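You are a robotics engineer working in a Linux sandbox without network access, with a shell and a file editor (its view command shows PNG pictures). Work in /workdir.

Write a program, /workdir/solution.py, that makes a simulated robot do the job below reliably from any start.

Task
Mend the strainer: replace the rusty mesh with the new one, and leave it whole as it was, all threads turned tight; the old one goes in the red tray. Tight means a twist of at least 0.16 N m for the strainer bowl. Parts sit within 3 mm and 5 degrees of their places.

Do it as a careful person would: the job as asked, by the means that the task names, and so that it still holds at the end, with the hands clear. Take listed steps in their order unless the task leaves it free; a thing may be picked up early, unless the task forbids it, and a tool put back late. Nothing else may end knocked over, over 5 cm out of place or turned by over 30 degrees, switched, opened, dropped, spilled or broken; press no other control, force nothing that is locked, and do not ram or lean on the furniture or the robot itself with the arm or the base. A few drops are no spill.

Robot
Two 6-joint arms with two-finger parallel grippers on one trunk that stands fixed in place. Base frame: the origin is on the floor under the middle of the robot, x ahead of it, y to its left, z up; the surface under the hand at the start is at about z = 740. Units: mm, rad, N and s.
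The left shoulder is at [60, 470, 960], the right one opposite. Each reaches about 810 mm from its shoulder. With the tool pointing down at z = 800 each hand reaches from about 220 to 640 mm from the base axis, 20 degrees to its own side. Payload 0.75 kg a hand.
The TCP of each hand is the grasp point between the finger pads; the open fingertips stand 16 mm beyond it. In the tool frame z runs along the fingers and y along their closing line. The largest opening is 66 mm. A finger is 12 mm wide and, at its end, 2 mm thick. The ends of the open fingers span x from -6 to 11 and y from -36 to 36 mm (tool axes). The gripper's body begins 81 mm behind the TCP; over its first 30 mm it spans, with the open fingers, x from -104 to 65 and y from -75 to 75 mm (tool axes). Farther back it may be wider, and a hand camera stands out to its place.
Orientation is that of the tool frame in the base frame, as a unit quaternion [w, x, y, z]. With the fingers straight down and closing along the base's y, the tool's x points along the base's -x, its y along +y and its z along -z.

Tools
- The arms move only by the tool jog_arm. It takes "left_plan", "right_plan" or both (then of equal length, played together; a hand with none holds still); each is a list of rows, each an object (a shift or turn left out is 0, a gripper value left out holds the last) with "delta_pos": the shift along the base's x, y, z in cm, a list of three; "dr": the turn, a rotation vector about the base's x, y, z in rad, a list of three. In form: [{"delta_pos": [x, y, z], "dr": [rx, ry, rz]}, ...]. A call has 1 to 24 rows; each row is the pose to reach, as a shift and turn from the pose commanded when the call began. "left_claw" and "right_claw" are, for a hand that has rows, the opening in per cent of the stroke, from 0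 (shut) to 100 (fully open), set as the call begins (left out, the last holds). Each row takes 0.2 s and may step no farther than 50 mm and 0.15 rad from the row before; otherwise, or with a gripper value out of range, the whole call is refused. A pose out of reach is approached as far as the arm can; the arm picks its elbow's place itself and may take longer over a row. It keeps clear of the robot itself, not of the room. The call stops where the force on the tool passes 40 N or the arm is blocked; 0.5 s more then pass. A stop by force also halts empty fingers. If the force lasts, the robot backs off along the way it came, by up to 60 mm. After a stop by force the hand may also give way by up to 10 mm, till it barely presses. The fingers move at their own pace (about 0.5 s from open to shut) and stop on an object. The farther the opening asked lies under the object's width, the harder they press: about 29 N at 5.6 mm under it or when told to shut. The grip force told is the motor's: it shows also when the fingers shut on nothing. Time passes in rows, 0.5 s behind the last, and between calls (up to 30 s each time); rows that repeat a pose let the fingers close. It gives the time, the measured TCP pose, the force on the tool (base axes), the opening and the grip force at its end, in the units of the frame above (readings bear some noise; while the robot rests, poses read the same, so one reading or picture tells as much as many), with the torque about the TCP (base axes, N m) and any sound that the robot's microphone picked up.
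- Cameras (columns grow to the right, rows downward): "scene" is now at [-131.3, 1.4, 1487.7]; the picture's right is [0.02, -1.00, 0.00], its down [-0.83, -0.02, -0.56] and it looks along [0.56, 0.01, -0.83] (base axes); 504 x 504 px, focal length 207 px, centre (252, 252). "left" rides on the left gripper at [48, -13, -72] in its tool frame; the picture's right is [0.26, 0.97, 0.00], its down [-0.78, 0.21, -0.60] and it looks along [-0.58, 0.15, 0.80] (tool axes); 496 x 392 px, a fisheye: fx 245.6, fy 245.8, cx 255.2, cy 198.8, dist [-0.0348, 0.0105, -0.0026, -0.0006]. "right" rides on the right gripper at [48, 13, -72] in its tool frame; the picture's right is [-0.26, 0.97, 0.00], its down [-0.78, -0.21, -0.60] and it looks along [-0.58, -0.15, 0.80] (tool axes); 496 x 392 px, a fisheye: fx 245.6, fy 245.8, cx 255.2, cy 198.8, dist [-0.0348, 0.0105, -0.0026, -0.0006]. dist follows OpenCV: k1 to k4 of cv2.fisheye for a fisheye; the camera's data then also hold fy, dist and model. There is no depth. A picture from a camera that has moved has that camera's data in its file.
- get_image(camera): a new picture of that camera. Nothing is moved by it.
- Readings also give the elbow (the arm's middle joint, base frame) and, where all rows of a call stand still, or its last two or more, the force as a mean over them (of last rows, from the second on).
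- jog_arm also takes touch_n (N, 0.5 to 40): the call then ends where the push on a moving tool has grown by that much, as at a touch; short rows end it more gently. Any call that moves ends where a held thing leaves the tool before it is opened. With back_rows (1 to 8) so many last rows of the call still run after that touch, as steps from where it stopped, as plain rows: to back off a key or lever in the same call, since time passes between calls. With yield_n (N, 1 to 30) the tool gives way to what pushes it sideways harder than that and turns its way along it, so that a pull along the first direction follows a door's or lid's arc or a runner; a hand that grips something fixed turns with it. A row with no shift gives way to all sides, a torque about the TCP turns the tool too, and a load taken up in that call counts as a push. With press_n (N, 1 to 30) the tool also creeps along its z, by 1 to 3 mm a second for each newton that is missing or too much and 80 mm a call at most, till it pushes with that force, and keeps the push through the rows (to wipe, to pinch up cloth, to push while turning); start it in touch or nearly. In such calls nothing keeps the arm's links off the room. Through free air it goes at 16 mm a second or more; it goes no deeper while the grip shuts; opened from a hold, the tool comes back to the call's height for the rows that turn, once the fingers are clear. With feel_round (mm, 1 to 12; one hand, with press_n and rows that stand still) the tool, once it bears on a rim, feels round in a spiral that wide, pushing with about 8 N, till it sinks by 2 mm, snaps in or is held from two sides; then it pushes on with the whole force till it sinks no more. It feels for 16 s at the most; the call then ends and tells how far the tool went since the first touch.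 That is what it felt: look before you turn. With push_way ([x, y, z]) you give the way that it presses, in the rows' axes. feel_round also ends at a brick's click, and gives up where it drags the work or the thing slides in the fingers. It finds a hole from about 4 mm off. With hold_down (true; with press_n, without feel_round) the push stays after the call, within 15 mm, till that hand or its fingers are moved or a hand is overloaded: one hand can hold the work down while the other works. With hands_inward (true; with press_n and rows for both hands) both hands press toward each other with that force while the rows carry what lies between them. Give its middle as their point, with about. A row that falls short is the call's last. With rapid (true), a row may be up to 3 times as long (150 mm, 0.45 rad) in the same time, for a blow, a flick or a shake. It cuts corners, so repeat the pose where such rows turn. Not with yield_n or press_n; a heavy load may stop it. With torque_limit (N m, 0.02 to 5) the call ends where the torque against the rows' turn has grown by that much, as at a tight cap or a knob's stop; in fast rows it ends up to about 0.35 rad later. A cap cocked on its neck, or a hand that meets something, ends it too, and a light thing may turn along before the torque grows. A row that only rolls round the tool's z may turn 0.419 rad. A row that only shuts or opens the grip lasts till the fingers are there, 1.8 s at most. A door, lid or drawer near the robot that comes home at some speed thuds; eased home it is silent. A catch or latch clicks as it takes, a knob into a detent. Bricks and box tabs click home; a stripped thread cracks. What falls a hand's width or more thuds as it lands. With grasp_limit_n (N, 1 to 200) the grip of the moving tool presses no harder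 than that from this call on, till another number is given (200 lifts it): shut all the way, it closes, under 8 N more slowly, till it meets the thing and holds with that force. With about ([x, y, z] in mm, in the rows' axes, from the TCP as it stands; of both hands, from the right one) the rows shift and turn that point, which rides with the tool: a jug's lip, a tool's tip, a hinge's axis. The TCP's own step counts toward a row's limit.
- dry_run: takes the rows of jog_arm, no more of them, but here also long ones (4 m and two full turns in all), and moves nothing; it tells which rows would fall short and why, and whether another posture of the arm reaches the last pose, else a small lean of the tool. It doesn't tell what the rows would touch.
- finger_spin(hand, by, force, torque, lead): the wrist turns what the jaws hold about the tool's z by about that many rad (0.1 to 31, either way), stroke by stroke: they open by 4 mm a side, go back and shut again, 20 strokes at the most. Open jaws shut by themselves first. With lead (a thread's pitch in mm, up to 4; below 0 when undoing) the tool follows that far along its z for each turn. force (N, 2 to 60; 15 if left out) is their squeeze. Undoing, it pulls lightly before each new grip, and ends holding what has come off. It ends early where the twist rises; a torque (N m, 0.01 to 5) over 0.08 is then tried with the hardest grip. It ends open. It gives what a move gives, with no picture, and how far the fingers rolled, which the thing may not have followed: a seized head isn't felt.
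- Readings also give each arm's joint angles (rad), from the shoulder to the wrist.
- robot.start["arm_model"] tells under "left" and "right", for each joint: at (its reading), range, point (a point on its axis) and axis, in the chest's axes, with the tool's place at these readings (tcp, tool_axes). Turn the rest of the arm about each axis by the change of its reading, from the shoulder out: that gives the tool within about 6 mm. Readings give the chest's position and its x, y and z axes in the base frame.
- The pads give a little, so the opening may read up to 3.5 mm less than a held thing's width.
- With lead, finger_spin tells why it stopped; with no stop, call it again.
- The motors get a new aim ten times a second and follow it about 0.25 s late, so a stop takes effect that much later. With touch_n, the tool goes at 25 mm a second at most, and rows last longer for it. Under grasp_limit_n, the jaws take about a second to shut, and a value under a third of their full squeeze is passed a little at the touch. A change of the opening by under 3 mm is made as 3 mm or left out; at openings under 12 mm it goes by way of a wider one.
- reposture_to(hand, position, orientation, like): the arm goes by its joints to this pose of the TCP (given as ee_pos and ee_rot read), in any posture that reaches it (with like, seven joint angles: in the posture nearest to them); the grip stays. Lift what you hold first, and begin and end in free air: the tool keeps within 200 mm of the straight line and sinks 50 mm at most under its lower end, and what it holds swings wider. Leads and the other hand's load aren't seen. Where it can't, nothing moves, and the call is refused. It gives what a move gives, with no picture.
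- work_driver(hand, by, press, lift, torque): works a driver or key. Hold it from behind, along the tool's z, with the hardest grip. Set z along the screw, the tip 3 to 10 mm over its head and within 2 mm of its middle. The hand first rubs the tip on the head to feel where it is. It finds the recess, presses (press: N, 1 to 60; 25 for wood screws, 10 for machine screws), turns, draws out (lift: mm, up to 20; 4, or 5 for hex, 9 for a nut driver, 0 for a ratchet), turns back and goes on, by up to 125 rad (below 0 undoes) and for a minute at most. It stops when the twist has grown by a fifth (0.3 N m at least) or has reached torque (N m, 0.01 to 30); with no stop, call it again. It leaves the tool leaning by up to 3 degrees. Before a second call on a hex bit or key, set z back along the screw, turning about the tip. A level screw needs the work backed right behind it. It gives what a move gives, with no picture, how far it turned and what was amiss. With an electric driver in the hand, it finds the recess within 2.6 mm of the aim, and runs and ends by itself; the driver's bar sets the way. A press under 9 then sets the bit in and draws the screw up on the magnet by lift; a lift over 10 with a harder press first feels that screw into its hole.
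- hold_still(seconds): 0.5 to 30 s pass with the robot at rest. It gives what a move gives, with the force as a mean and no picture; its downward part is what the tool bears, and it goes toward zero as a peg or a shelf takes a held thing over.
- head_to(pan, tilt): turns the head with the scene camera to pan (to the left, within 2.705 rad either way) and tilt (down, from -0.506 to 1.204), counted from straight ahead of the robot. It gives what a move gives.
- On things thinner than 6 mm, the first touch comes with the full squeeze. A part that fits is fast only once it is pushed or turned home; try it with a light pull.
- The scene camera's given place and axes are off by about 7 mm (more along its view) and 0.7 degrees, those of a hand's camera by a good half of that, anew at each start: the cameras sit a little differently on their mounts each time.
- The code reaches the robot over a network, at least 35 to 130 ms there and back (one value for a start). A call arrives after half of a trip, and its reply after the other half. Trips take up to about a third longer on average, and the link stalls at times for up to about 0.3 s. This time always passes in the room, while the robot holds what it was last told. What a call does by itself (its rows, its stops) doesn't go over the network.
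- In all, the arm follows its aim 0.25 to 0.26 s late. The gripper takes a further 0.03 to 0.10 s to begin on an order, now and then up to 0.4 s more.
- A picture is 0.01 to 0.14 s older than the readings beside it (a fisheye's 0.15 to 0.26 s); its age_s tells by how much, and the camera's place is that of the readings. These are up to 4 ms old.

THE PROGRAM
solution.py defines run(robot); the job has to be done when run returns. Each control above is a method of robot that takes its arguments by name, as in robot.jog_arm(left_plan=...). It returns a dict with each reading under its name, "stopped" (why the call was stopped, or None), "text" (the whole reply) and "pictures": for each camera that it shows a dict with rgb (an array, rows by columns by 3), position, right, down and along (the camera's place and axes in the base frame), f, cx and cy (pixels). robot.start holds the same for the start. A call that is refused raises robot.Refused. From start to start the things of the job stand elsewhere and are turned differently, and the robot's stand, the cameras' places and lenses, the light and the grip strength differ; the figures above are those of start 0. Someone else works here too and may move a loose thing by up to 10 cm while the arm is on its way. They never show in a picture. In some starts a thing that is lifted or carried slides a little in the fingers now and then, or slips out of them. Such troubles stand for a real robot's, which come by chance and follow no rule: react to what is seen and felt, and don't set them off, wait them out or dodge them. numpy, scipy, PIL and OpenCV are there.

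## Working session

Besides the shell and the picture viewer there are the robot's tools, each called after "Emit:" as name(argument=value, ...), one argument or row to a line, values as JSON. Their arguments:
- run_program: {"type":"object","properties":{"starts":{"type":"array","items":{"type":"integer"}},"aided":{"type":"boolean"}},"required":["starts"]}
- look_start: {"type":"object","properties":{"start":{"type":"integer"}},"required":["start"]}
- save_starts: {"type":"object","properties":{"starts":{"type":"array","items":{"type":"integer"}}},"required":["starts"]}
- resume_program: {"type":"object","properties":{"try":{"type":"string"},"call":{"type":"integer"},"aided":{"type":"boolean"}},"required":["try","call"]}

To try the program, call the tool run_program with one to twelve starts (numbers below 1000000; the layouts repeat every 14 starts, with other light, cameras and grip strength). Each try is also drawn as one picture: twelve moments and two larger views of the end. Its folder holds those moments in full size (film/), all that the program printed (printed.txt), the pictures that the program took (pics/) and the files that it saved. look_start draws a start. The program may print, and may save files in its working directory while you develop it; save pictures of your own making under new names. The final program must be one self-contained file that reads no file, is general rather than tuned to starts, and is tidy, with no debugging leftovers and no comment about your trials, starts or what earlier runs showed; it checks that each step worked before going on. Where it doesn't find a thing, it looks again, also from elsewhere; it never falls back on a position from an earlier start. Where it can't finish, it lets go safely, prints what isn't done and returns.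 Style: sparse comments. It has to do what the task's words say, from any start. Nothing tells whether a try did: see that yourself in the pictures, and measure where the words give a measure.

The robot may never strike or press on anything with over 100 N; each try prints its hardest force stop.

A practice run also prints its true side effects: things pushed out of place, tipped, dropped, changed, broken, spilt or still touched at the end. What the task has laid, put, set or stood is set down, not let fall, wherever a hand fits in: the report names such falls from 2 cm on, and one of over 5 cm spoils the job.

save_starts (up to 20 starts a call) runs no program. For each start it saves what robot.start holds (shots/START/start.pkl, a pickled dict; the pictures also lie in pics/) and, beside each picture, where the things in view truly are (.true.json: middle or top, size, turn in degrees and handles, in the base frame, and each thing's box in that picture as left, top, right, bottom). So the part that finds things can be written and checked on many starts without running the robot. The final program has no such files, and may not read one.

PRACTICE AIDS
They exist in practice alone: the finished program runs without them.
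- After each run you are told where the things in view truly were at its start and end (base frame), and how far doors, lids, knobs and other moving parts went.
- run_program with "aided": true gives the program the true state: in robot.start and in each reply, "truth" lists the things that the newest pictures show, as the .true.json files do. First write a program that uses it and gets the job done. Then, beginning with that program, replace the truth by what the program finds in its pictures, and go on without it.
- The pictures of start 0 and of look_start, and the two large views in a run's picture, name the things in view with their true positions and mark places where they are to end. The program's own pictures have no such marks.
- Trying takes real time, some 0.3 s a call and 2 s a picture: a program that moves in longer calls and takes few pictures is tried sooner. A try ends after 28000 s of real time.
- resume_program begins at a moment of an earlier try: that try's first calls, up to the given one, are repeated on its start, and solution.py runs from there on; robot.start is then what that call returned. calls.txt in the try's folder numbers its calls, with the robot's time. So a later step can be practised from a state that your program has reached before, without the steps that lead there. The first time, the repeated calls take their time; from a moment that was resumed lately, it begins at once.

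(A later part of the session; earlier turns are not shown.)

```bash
        tops = [top for place, radius, top in self.obstacles() if np.hypot(*(line - place)[:, :2].T).min() < radius + 110]
        floor = 15 + max(tops + [TABLE + (200 if self.H is None else 62)])
        points = np.r_[HAND, FINGERS]
        if arm.held:
            points = np.r_[points, apply(arm.grasp, octagon(arm.held.radius, 0))]

        def raised(T):
            return arm.in_reach(shifted(T, max(0, floor - apply(T, points)[:, 2].min()) * Z))

        def plumb(T, yaw):
            return raised(pose(T[:3, 3], attitude(yaw)))

        midway = pose(line[10])
        for stops in ([], [plumb(start, facing(start)), plumb(midway, arm.outward(line[10])), plumb(goal, facing(goal))]):
            path = arm.route([raised(start), *stops, raised(goal), goal], 36)
            if path:
                return path
        return None

    def go(self, arm, goal):
        path = self.way(arm, goal)
        if path is None:
            raise Trouble(f"the {arm.side} arm has no way to {np.round(goal[:3, 3])}")
        arm.follow(path)

    def rest(self, arm):
        place = np.array([arm.shoulder[0] + 300, 0.8 * arm.shoulder[1], TABLE + 250])
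        if np.linalg.norm(arm.tool[:3, 3] - place) > 60:
            self.go(arm, hand_pose(place, arm.outward(place), 0))

    def travel(self, arm, goal):
        self.rest(self.left if arm is self.right else self.right)
        self.go(arm, goal)

    def survey(self):
        """Find the strainer, the tray and the bare table with the scene camera."""
        for arm in self.arms:
            self.rest(arm)
        for pan, tilt in ((0, 1.0), (-0.3, 0.85), (0.3, 1.15)):
            self.link.call("head_to", pan=pan, tilt=tilt)
            view = View(self.link.picture("scene"))
            fits = [search(view, thing, lambda p: (np.abs(p[:, 0] - 420) < 280) & (np.abs(p[:, 1]) < 600))
                    for thing in (head(self.stack), self.tray)]
            note("survey", *[(fit.p, fit.score) for fit in fits])
            if min(fit.score for fit in fits) > SURE:
                self.H, self.tray.T = (aligned(shifted(fit.T, (TABLE - fit.p[2]) * Z)) for fit in fits)
                self.ground = Ground(view, [(self.H[:3, 3], 104), (self.tray.T[:3, 3], self.tray.radius)])
                self.surveyed = True
                return
        raise Trouble("the strainer and the tray are not both in sight")

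    def calibrate(self, arm):
        """Learn the hand camera's place and the joints' errors from four views of the strainer."""
        strainer = head(self.stack)
        top = apply(self.H, strainer.height * Z)
        arm.grip(arm.STROKE)
        shots = []
        for swing, tilt, back, up in ((0, 0.1, 130, 25), (0.9, 0.2, 70, 35), (-0.9, 0.2, 70, 35), (0, 0.3, 40, 30)):
            yaw = arm.outward(top) + swing
            self.travel(arm, arm.in_reach(hand_pose(top - back * heading(yaw) + up * Z, yaw, tilt)))
            shots.append((self.link.picture(arm.side), arm.q))
        arm.mount = find_mount([picture for picture, _ in shots], arm.mount, arm.width)[0]
        sightings = []
        for picture, q in shots:
            view = arm.view(picture, q)
            fit = track(view, strainer, self.H, 35, lean=0.06)
            note("view", fit.p, fit.score)
            if fit.score > SURE:
                sightings.append((q, inverse(view.T) @ fit.T))
        if len(sightings) < 3 or arm.calibrate(sightings) > 6:
            self.surveyed = False
            raise Trouble(f"the {arm.side} hand's views of the strainer do not agree")
        q, seen = sightings[-1]
        found = aligned(arm.tool_at(q) @ arm.mount @ seen)
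        apart = at_height((self.H - found)[:3, 3], 0)
        arm.offset, self.H = arm.offset + apart, shifted(found, apart)
        note("calibrated", arm.bias * 1e3, arm.offset, found[:3, 3])

    def see_head(self, view, blockers=()):
        strainer = head(self.stack)
        for radius in (8, 30, 130):
            fit = track(view, strainer, aligned(self.H), radius, blockers, lean=0.015)
            if fit.score > SURE:
                break
        note("head", fit.p, fit.axis * 57.3, fit.score, radius)
        if fit.score < SEEN:
            self.surveyed = False
            raise Trouble("the strainer is not where it was")
        self.H = fit.T
        return fit.T

    def see_tray(self, view, blockers=()):
        fit = track(view, self.tray, aligned(self.tray.T), 35, blockers, lean=0.02)
        note("tray", fit.p, fit.score)
        if fit.score < SURE:
            self.surveyed = False
            raise Trouble("the tray is not where it was")
        self.tray.T = fit.T

    def see_part(self, view, part):
        """The pose of a part that is on the head or about where it was on the table."""
        if part in self.stack:
            part.T = self.see_head(view) @ pose(part.seat * Z)
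            return part.T
        fit = track(view, part, aligned(part.T) if part.upright else part.T, 20, lean=0.02 if part.upright else 0.08)
        score = fit.score * has_tint(view, part, fit.T)
        note(part.name, fit.p, fit.axis * 57.3, fit.score, score)
        if score < SURE:
            part.lost = True
            raise Trouble(f"the {part.name} is not where it was")
        part.T = fit.T
        return fit.T

    def see_held(self, arm, view):
        """Measure how the part sits in the fingers."""
        part, local = arm.held, view.within(arm.tool)
        if not arm.spans(part):
            raise Trouble(f"the {part.name} is no longer in the fingers")
        spread, fits = [0.04, 0.04, part.spin, 3, 1.5, 3], []
        for slide, swing in ((0, 0), (0, 0.07), (0, -0.07), (-3, 0), (4, 0), (8, 0), (0, 0.2), (0, -0.2), (4, 0.15), (4, -0.15)):
            guess = pose(TIP + slide * Z, turn(swing * Y)) @ shifted(arm.grasp, -TIP)
            for yaw in part.turns if not fits else (0,):
                fits.append(refine(local, part.shape, guess @ pose(R=turn(yaw * Z)), spread, blur=5))
                fits[-1].score -= 0.02 * bool(slide or swing)
        fit = refine(local, part.shape, max(fits, key=lambda fit: fit.score).T, spread, blur=1.3)
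        note("held", fit.p, fit.axis * 57.3, fit.score)
        if fit.score > 0.4:
            arm.grasp = fit.T
        part.T = arm.tool @ arm.grasp
        return part.T

    def look_down(self, post, back, up):
        """A picture of a place on the table, by the hand on its side."""
        arm = self.left if post[1] > 0 else self.right
        yaw = arm.outward(post)
        tops = [top + 20 for place, radius, top in self.obstacles() if flat(place - post) < radius + back + 110]
        arm.grip(arm.STROKE)
        self.travel(arm, arm.in_reach(hand_pose(at_height(post - back * heading(yaw), max(tops + [TABLE + up])), yaw, 0)))
        return arm.look()

    def locate(self, part):
        """Look for a part on the table, first near where it was, then from farther and farther off."""
        posts = [np.array([x, y, TABLE]) for y in (230, 60, -230, -420) for x in (360, 500)]
        if part.T is not None:
            posts = [part.middle] + sorted(posts, key=lambda post: flat(post - part.middle))

        def allowed(places):
            free = (places[:, 0] > self.ground.front - 20) & (np.hypot(*(places - post[:2]).T) < 280)
            for other in [self.H] + [other.T for other in self.loose_parts(part)]:
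                free &= np.hypot(*(places - other[:2, 3]).T) > 45
            return free & (np.min([np.hypot(*(places - arm.shoulder[:2]).T) for arm in self.arms], 0) < 720)

        for post in posts:
            for back, up in ((90, 170), (50, 110), (70, 120)):
                fit = search(self.look_down(post, back, up), part, allowed, [(head(self.stack).shape, self.H)])
                note("search", part.name, post, fit.p, fit.axis, fit.score)
                if fit.score < 0.5:
                    break
                post, before = apply(fit.T, part.height / 2 * Z), post
                if up < 170 and flat(post - before) < 20 and fit.score > SURE:
                    part.T, part.lost = fit.T, False
                    return
        raise Trouble(f"the {part.name} is nowhere in sight")
EOF
cat > src/60_hands.py <<'EOF'


# ---------------------------------------------------------------- picking and placing

class Handler(Bench):
    """Picking parts up, standing them upright and setting them down."""

    def grip_pose(self, arm, part, T, tilt):
        point = apply(T, part.hold * Z)
        return hand_pose(point, arm.outward(point), tilt, T[:3, 2])

    def best_tilt(self, arm, part, *places, liked=0.3):
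        """The hand's tilt with which the arm works best at all these places of the part's foot, and how well."""
        def comfort(tilt):
            return min(arm.comfort(self.grip_pose(arm, part, pose(place), tilt)) for place in places)
        tilt = max(np.arange(0, 0.76, 0.05), key=lambda tilt: comfort(tilt) - 0.6 * abs(tilt - liked))
        return tilt, comfort(tilt)

    def head_places(self, part):
        return [apply(self.H, z * Z) for z in (part.seat, part.clear + 15)]

    def handiness(self, part, place):
        """How well the right hand can take the part from there to the head: above 0 if at all."""
        tilt, comfort = self.best_tilt(self.right, part, place, *self.head_places(part))
        gap = self.clearance(self.grip_pose(self.right, part, pose(place), tilt), part)
        return min(comfort - 0.2, (gap - 8) / 20, (0.6 - tilt) / 0.3)

    def places(self, part, arm):
        """Bare places for a part, in the arm's reach and well apart from the others; the handy ones first."""
        points = self.ground.points[::4, ::4].reshape(-1, 3)
        room, depth = (grid[::4, ::4].ravel() for grid in (self.ground.room, self.ground.depth))

        def distance(p):
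            return np.hypot(*(points - p)[:, :2].T)

        room = np.min([room] + [distance(place) - radius for place, radius, _ in self.obstacles(part)], 0) - part.radius
        fit = (room > 22) & (depth > 85) & (distance(arm.shoulder) < 680) & (distance(arm.shoulder) > 260)
        for other in self.loose_parts(part):
            fit &= distance(other.middle) > 85 + part.radius + other.radius
        cost = distance(self.H[:3, 3]) - 4 * np.minimum(room, 60) + 3 * np.maximum(distance(self.right.shoulder) - 590, 0)
        best = [k for k in np.argsort(cost) if fit[k]][:120]
        handy = {k: self.handiness(part, points[k]) for k in best}
        return [points[k] for k in sorted(best, key=lambda k: cost[k] - 300 * min(handy[k], 0.8) + 1e3 * (handy[k] < 0.2))]

    def align(self, arm, goal, tolerance, point=TIP, tries=3, upward=2.5):
        """Look and move until the hand is at the pose that goal makes of a picture."""
        for k in range(tries + 1):
            G = goal(arm.look())
            miss = arm.miss(G, point)
            twist = np.linalg.norm(turn_of(G[:3, :3] @ arm.tool[:3, :3].T))
            note("align", miss, twist * 57.3)
            if flat(miss) < tolerance and abs(miss[2]) < max(upward, tolerance) and twist < 0.02 * tolerance or k == tries:
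                return G
            if flat(miss) > 25:
                self.travel(arm, G)
            else:
                arm.move(G)

    def hover(self, arm, part, grip):
        """Bring the open fingers over a part; grip gives the tool's pose for a pose of the part."""
        if part in self.stack:
            part.T = self.H @ pose(part.seat * Z)
        arm.grip(min(arm.STROKE, part.width + 24))
        top = part.T[2, 3] + (part.height if part.upright else part.radius)
        above = top + 22 - apply(grip(part.T), TIP)[2]
        self.travel(arm, arm.in_reach(shifted(grip(part.T), (above + 8) * Z)))
        self.align(arm, lambda view: arm.in_reach(shifted(grip(self.see_part(view, part)), above * Z)), 3.5, upward=12)

    def pick(self, arm, part, grip):
        self.hover(arm, part, grip)
        arm.move(grip(part.T))
        self.align(arm, lambda view: grip(self.see_part(view, part)), 1.2, upward=1.5, tries=4)
        arm.relax()
        arm.grip(0)
        note("gripped", arm.width)
        if not arm.spans(part):
            raise Trouble(f"the fingers missed the {part.name}")
        arm.held, arm.grasp = part, inverse(arm.tool) @ part.T
        view = arm.look()
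        self.see_held(arm, view)
        return view

    def pick_upright(self, arm, part, tilt):
        return self.pick(arm, part, lambda T: self.grip_pose(arm, part, T, tilt))

    def rise(self, arm, by, free=True):
        arm.move(arm.in_reach(shifted(arm.tool, by * Z)), 15, free)

    def release(self, arm):
        part = arm.held
        part.T = arm.tool @ arm.grasp
        arm.relax()
        arm.grip(min(arm.STROKE, part.width + 20))
        arm.held = None
        self.rise(arm, part.T[2, 3] + part.height + 22 - apply(arm.tool, TIP)[2])

    def holding_at(self, arm, place, axis=Z, swing=0.0):
        """The tool's pose that has the held part stand at place, the hand swung that far from facing outward."""
        G = aligned(arm.tool @ arm.grasp, axis) @ inverse(arm.grasp)
        R = turn(wrap(arm.outward(place) + swing - facing(G)) * axis) @ G[:3, :3]
        R = turn(max(0, math.acos(-R[2, 2]) - 0.85) * R[:, 1]) @ R
        return pose(place - R @ arm.grasp[:3, 3], R)

    def set_down(self, arm, place, swing=0.0):
        part = arm.held
        self.travel(arm, self.holding_at(arm, place + 25 * Z, swing=swing))
        self.see_held(arm, arm.look())
        G = self.holding_at(arm, place, swing=swing)
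        G = shifted(G, part.radius * flat((G @ arm.grasp)[:3, 2]) * Z)
        arm.move(shifted(G, 10 * Z))
        for depth in np.arange(0, 25, 3):
            arm.move(shifted(G, -depth * Z), 3, free=False)
            lag = -arm.miss(shifted(G, -depth * Z), arm.grasp[:3, 3])[2]
            note("down", depth, lag)
            if lag > 2.5:
                break
        else:
            raise Trouble(f"the {part.name} did not touch down")
        self.release(arm)
        part.T = aligned(part.T)
        self.see_part(arm.look(), part)

    def park(self, arm):
        """Stand the held part on a bare place."""
        part = arm.held
        places = self.places(part, arm)
        for swing in (0, 0.7, -0.7, 1.2, -1.2):
            for place in places:
                G = self.holding_at(arm, place, swing=swing)
                if (min(arm.comfort(shifted(G, up * Z)) for up in (0, 70)) > 0.3 and self.clearance(G, part) > 12
                        and self.way(arm, G)):
                    note("park", place, swing)
                    return self.set_down(arm, place, swing)
        raise Trouble(f"there is no room to put the {part.name} down")

    def erect(self, part):
        """Take a lying part with the hand leaning over its top, and stand it up."""
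        def grip(T):
            along = heading(bearing(T[:3, 2]))
            point = apply(T, (part.hold + 4) * Z) - 5 * along
            return hand_pose(at_height(point, max(point[2] - 7, TABLE + 4)), bearing(along), -0.6)

        ways = [part.T] + [part.T @ pose(part.height * Z, turn(math.pi * X))] * (part.shape is TUBE)
        options = [(min(arm.comfort(grip(T)), self.clearance(grip(T), part) / 10)
                    - 0.2 * abs(wrap(bearing(T[:3, 2]) - arm.outward(part.middle))), arm, T)
                   for T in ways for arm in self.arms if self.way(arm, grip(T))]
        if not options:
            raise Trouble(f"neither hand can get at the lying {part.name}")
        _, arm, part.T = max(options, key=lambda option: option[0])
        self.pick(arm, part, grip)
        self.rise(arm, 40)
        self.park(arm)

    def bring_near(self, part):
        """Carry a standing part to where the right hand can use it."""
        here, options = part.T[:3, 3], []
        for arm in self.arms:
            for place in self.places(part, arm)[:12] if flat(here - arm.shoulder) < 740 else []:
                tilt, comfort = self.best_tilt(arm, part, here, here + 70 * Z, place)
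                gap = self.clearance(self.grip_pose(arm, part, part.T, tilt), part)
                options.append((min(comfort, gap / 10), arm, tilt))
        score, arm, tilt = max(options, key=lambda option: option[0], default=(0, None, 0))
        note("bring", score, arm and arm.side, tilt)
        if score <= 0:
            raise Trouble(f"neither hand can get at the {part.name}")
        self.pick_upright(arm, part, tilt)
        self.rise(arm, 30)
        self.park(arm)

    def make_handy(self, part):
        if part.T is None:
            self.locate(part)
        for _ in range(4):
            if not part.upright:
                self.erect(part)
            elif self.handiness(part, part.T[:3, 3]) < 0:
                self.bring_near(part)
            else:
                return
        raise Trouble(f"the {part.name} cannot be brought within the right hand's reach")
EOF
cat > src/70_job.py <<'EOF'


# ---------------------------------------------------------------- the job

THREAD = 6 * math.pi
ROLL = 2.8
TIGHT = 0.5


class Job(Handler):
    def __init__(self, robot):
        super().__init__(robot)
        self.screwed = THREAD

    def see_both(self, view):
        """The held part's pose in the head's frame."""
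        part = self.right.held
        P = self.see_held(self.right, view)
        rel = inverse(self.see_head(view, [] if part in self.stack else [(part.shape, P)])) @ P
        O = turn(-self.right.outward(self.H[:3, 3]) * Z) @ self.H[:3, :3]
        note("rel", part.name, O @ rel[:3, 3], (O @ rel[:3, 2])[:2] * 57.3)
        return rel

    def foot_height(self):
        return apply(inverse(self.H) @ self.right.tool, self.right.grasp[:3, 3])[2]

    def lift_clear(self, part):
        """Draw the held part straight up along the head's axis."""
        arm = self.right
        for height in (part.entry + 4, part.clear + 15):
            if self.foot_height() < height - 3:
                rel = inverse(self.H) @ arm.tool @ arm.grasp
                G = shifted(arm.tool, self.H[:3, :3] @ (height * Z - apply(rel, part.hold * Z) + part.hold * Z))
                arm.move(arm.in_reach(G), 8, free=False)

    def take_off(self, part):
        arm = self.right
        self.see_both(self.pick_upright(arm, part, self.best_tilt(arm, part, *self.head_places(part), liked=0.25)[0]))
        G, start = arm.tool, self.foot_height()
        for effort in range(1, 11 if part.snaps else 4):
            if part.snaps:
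                arm.push((2.5 * effort + 1) * Z)
            else:
                arm.move(shifted(G, (4 * effort + 4) * Z), 3, free=False)
            note("pull", effort, self.foot_height() - start)
            if self.foot_height() > start + 5:
                break
        self.stack.remove(part)
        if self.see_both(arm.look())[2, 3] < part.loose + 2.5:
            self.stack.append(part)
            raise Trouble(f"the {part.name} does not come off")
        self.lift_clear(part)

    def remove(self, part):
        if part in self.stack:
            self.take_off(part)
            self.park(self.right)

    def grip_bowl(self, roll):
        """Turn the open hand to this roll, centre it on the bowl and shut it."""
        arm = self.right

        def centred(view):
            R = aligned(arm.tool, -Z)[:3, :3]
            return arm.in_reach(pose(apply(self.see_head(view), (SEAT + 60) * Z), R))

        arm.grip(arm.STROKE)
        arm.roll(roll - arm.q[5])
        self.align(arm, centred, 1.5, np.zeros(3), upward=7)
        arm.relax()
        arm.grip(0)
        if not arm.spans(self.bowl):
            raise Trouble("the fingers missed the bowl")

    def reach_for_bowl(self):
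        arm = self.right

        def grip(T):
            point = apply(T, 60 * Z)
            return arm.in_reach(pose(point, attitude(arm.outward(point))))

        self.hover(arm, self.bowl, grip)
        arm.move(grip(self.bowl.T))

    def leave_bowl(self):
        self.right.relax()
        self.right.grip(self.right.STROKE)
        self.right.roll(-self.right.q[5])
        self.rise(self.right, 75)

    def unscrew(self):
        arm = self.right
        self.reach_for_bowl()
        for stroke in range(4):
            self.grip_bowl(ROLL)
            if stroke == 0:
                note("loosen", arm.roll(-0.4, 0.05))
            twist = arm.roll(-ROLL - arm.q[5], 0.3)
            note("stroke", twist, arm.tool[:3, 3])
            if twist > 0.25:
                raise Trouble("the bowl does not turn freely")
        self.screwed = 0.0
        self.leave_bowl()

    def remove_bowl(self):
        if self.bowl in self.stack:
            self.unscrew()
            self.remove(self.bowl)

    def in_tray(self, part):
        return part in self.loose_parts() and np.all(np.abs(apply(inverse(self.tray.T), part.middle)) < [55, 45, 45])

    def discard(self):
        arm, part = self.right, self.old
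        if self.in_tray(part):
            return
        if part in self.stack:
            self.take_off(part)
        else:
            self.take_up(part)
        self.travel(arm, self.holding_at(arm, at_height(self.tray.T[:3, 3], TABLE + 55)))
        view = arm.look()
        self.see_tray(view, [(part.shape, self.see_held(arm, view))])
        self.set_down(arm, at_height(self.tray.T[:3, 3], TABLE + 4))
        if not self.in_tray(part):
            raise Trouble("the rusty mesh is not in the tray")

    def take_up(self, part):
        self.make_handy(part)
        self.pick_upright(self.right, part, self.best_tilt(self.right, part, part.T[:3, 3], *self.head_places(part))[0])
        self.rise(self.right, 30)

    def hold_over(self, height, tolerance, aside=np.zeros(3)):
        """Bring the held part's foot onto the head's axis at this height."""
        arm = self.right

        def goal(view=None):
            if view:
                self.see_both(view)
            return self.holding_at(arm, apply(self.H, height * Z) + aside, self.H[:3, 2])

        arm.move(goal())
        self.align(arm, goal, tolerance, arm.grasp[:3, 3])

    def ease_on(self, part, aside):
        """Lower the part in small steps, keeping the fingers over the axis; True once it is on its guide."""
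        arm, stuck = self.right, 0
        while stuck < 3:
            rel = inverse(self.H) @ arm.tool @ arm.grasp
            height = rel[2, 3]
            step = at_height(-apply(rel, min(part.hold + 4, 12) * Z), min(height, part.entry) - 3 - height)
            arm.move(shifted(arm.tool, self.H[:3, :3] @ step + aside), 3, free=False)
            rel = self.see_both(arm.look())
            if rel[2, 3] < max(part.loose + 1.7, part.entry - 6) and flat(rel[:3, 2]) < 0.12:
                return True
            stuck += rel[2, 3] > min(height, part.entry) - 1.2
        return False

    def put_on(self, part):
        arm = self.right
        self.take_up(part)
        self.travel(arm, self.holding_at(arm, apply(self.H, (part.clear + 20) * Z)))
        self.hold_over(part.clear + 12, 2.5)
        for swing in (None, None, math.pi, 0, math.pi / 2, -math.pi / 2):
            aside = np.zeros(3) if swing is None else 1.5 * heading(arm.outward(self.H[:3, 3]) + swing)
            self.hold_over(part.entry + 5, 1.3, aside)
            if self.ease_on(part, aside):
                break
        else:
            raise Trouble(f"the {part.name} does not go on")
        for _ in range(3):
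            rel = inverse(self.H) @ arm.tool @ arm.grasp
            step = at_height(-apply(rel, part.hold * Z), part.loose - 2.5 - rel[2, 3])
            arm.move(shifted(arm.tool, self.H[:3, :3] @ step), 6, free=False)
            if self.see_both(arm.look())[2, 3] < part.loose + 2:
                self.stack.append(part)
                return
        raise Trouble(f"the {part.name} does not go down to its seat")

    def press_home(self, part):
        """Press the gripped part harder and harder until it snaps in; else try it with a light pull."""
        arm = self.right
        self.link.sounds = ""
        for force in np.arange(5, 31, 2.5):
            arm.push(-force * Z)
            note("press", force, self.foot_height())
            if "snap" in self.link.sounds:
                return
        home = self.foot_height()
        arm.push(4 * Z)
        if self.foot_height() > home + 2.5:
            arm.push(-2 * Z)
            raise Trouble(f"the {part.name} does not snap in")

    def fit(self, part):
        arm = self.right
        if part not in self.stack:
            self.put_on(part)
        elif part.snaps:
            self.pick_upright(arm, part, self.best_tilt(arm, part, *self.head_places(part))[0])
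        if part.snaps:
            self.press_home(part)
        if arm.held:
            self.release(arm)
        self.see_head(arm.look())

    def screw_stroke(self):
        """Turn the bowl on by one stroke, the slower the nearer the thread's end; True once it is tight."""
        arm, twist, firm = self.right, 0.0, 0.0
        self.grip_bowl(-ROLL)
        arm.push(-3 * Z)
        while arm.q[5] < ROLL - (0 if twist > 0.15 else 0.1):
            before = arm.q[5]
            step = 0.03 if twist > 0.15 else 0.12 if self.screwed > THREAD - 1.8 else 0.9
            twist = arm.roll(min(step, ROLL + 0.05 - before), 0.3)
            self.screwed += arm.q[5] - before
            firm = firm + step if twist > 0.15 else 0.0
            note("screw", self.screwed, twist, arm.aim[5] - arm.q[5] - arm.trim[5])
            if twist > TIGHT or firm > 0.8 and twist > 0.25:
                return True
        return False

    def fit_bowl(self):
        if self.bowl not in self.stack:
            self.screwed = 0.0
            self.fit(self.bowl)
        self.reach_for_bowl()
        tight = False
        while not tight and self.screwed < THREAD + 8:
            tight = self.screw_stroke()
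        self.leave_bowl()
        if not tight or self.screwed < THREAD - 3:
            self.remove_bowl()
            raise Trouble("the bowl did not take the thread")

    def finish(self):
        self.see_head(self.look_down(self.H[:3, 3], 90, 200))
        self.see_part(self.look_down(self.old.middle, 50, 110), self.old)
        self.discard()
        for arm in self.arms:
            self.rest(arm)

    def free_hands(self):
        """Leave both hands empty and up, with what they held set down."""
        for arm in self.arms:
            part = arm.held
            if part and not arm.spans(part):
                part.T, part.lost, arm.held = arm.tool @ arm.grasp, True, None
            elif part in self.stack:
                self.release(arm)
            elif part:
                if flat(arm.tool[:3, 3] - self.H[:3, 3]) < 50:
                    self.lift_clear(part)
                self.park(arm)
            if apply(arm.tool, TIP)[2] < TABLE + 200:
                arm.grip(arm.STROKE)
                self.rise(arm, TABLE + 200 - apply(arm.tool, TIP)[2])

    def lies_seated(self, part):
        """Whether a part that slipped over the head has dropped onto its seat."""
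        if part.T is None or flat(part.middle - self.H[:3, 3]) > 50:
            return False
        view = self.look_down(self.H[:3, 3], 70, 190)
        T = self.see_head(view, [(part.shape, self.H @ pose(part.loose * Z))]) @ pose(part.loose * Z)
        fit = track(view, part, T, 3, lean=0.03)
        note("seated", fit.p - T[:3, 3], fit.score)
        return fit.score * has_tint(view, part, fit.T) > SURE and np.linalg.norm(fit.p - T[:3, 3]) < 8

    def recover(self):
        """Free the hands and find again whatever has moved."""
        self.free_hands()
        if not self.surveyed:
            self.survey()
        for part in self.parts:
            if part.lost and part not in self.stack:
                if self.lies_seated(part):
                    self.stack.append(part)
                else:
                    self.locate(part)
            part.lost = False

    def attempt(self, name, step):
        for retry in range(5):
            try:
                if retry:
                    self.recover()
                step()
                return True
            except Trouble as trouble:
                print(f"While {name}: {trouble}.")
        return False

    def give_up(self):
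        try:
            self.free_hands()
            for arm in self.arms:
                self.rest(arm)
        except Trouble as trouble:
            print(f"While letting go: {trouble}.")

    def steps(self):
        return [("finding the strainer", self.survey),
                ("sighting it with the left hand", lambda: self.calibrate(self.left)),
                ("sighting it with the right hand", lambda: self.calibrate(self.right)),
                ("fetching the new mesh", lambda: self.make_handy(self.new)),
                ("taking off the cover", lambda: self.remove(self.cover)),
                ("taking off the bowl", self.remove_bowl),
                ("taking off the keeper", lambda: self.remove(self.keeper)),
                ("putting the rusty mesh in the tray", self.discard),
                ("putting on the new mesh", lambda: self.fit(self.new)),
                ("pressing on the keeper", lambda: self.fit(self.keeper)),
                ("screwing on the bowl", self.fit_bowl),
                ("pressing on the cover", lambda: self.fit(self.cover)),
                ("checking the work", self.finish)]


def run(robot):
    job = Job(robot)
    steps = job.steps()
    for k, (name, step) in enumerate(steps):
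        if not job.attempt(name, step):
            job.give_up()
            print("Not done:", "; ".join(name for name, _ in steps[k:]) + ".")
            return
    print("The strainer is mended.")
EOF
python3 - <<'EOF'
s=open('/workdir/src/dev_proxy.py').read()
s=s.replace("and k != 'parts'}","and k not in ('parts', 'arms')}")
s=s.replace("job.done = k; mark(steps[k][0]); steps[k][1](); tr('head')","job.done = k; mark(steps[k][0])\n        if not job.attempt(*steps[k]): job.give_up(); print('NOT DONE', steps[k][0]); return\n        tr('head')")
s=s.replace("parts={x.name: x.T for x in JOB.parts})","parts={x.name: x.T for x in JOB.parts}, side=kw['camera'])")
s=s.replace("if extra: note('!!', extra)","if extra: note('!!', {k: v for k, v in extra.items() if k in ('stopped', 'heard')})")
open('/workdir/src/dev_proxy.py','w').write(s)
EOF
./build.sh none && python3 -m pyflakes solution.py 2>/dev/null | head
```

```text
(no output)
```

```bash
cd /workdir && wc -l src/*.py && cat build.sh
```

```text
   80 src/10_geometry.py
  441 src/20_vision.py
  118 src/30_shapes.py
  248 src/40_arm.py
  237 src/50_bench.py
  180 src/60_hands.py
  325 src/70_job.py
   61 src/dev_base.py
   69 src/dev_proxy.py
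    1 src/none.py
 1760 total
#!/bin/sh
# usage: build.sh [dev files...]
cd /workdir; cat src/[0-9][0-9]_*.py > solution.py
if [ $# -gt 0 ]; then cat src/dev_proxy.py >> solution.py; for f in "$@"; do cat src/$f.py >> solution.py; done; fi
python3 -m py_compile solution.py
```

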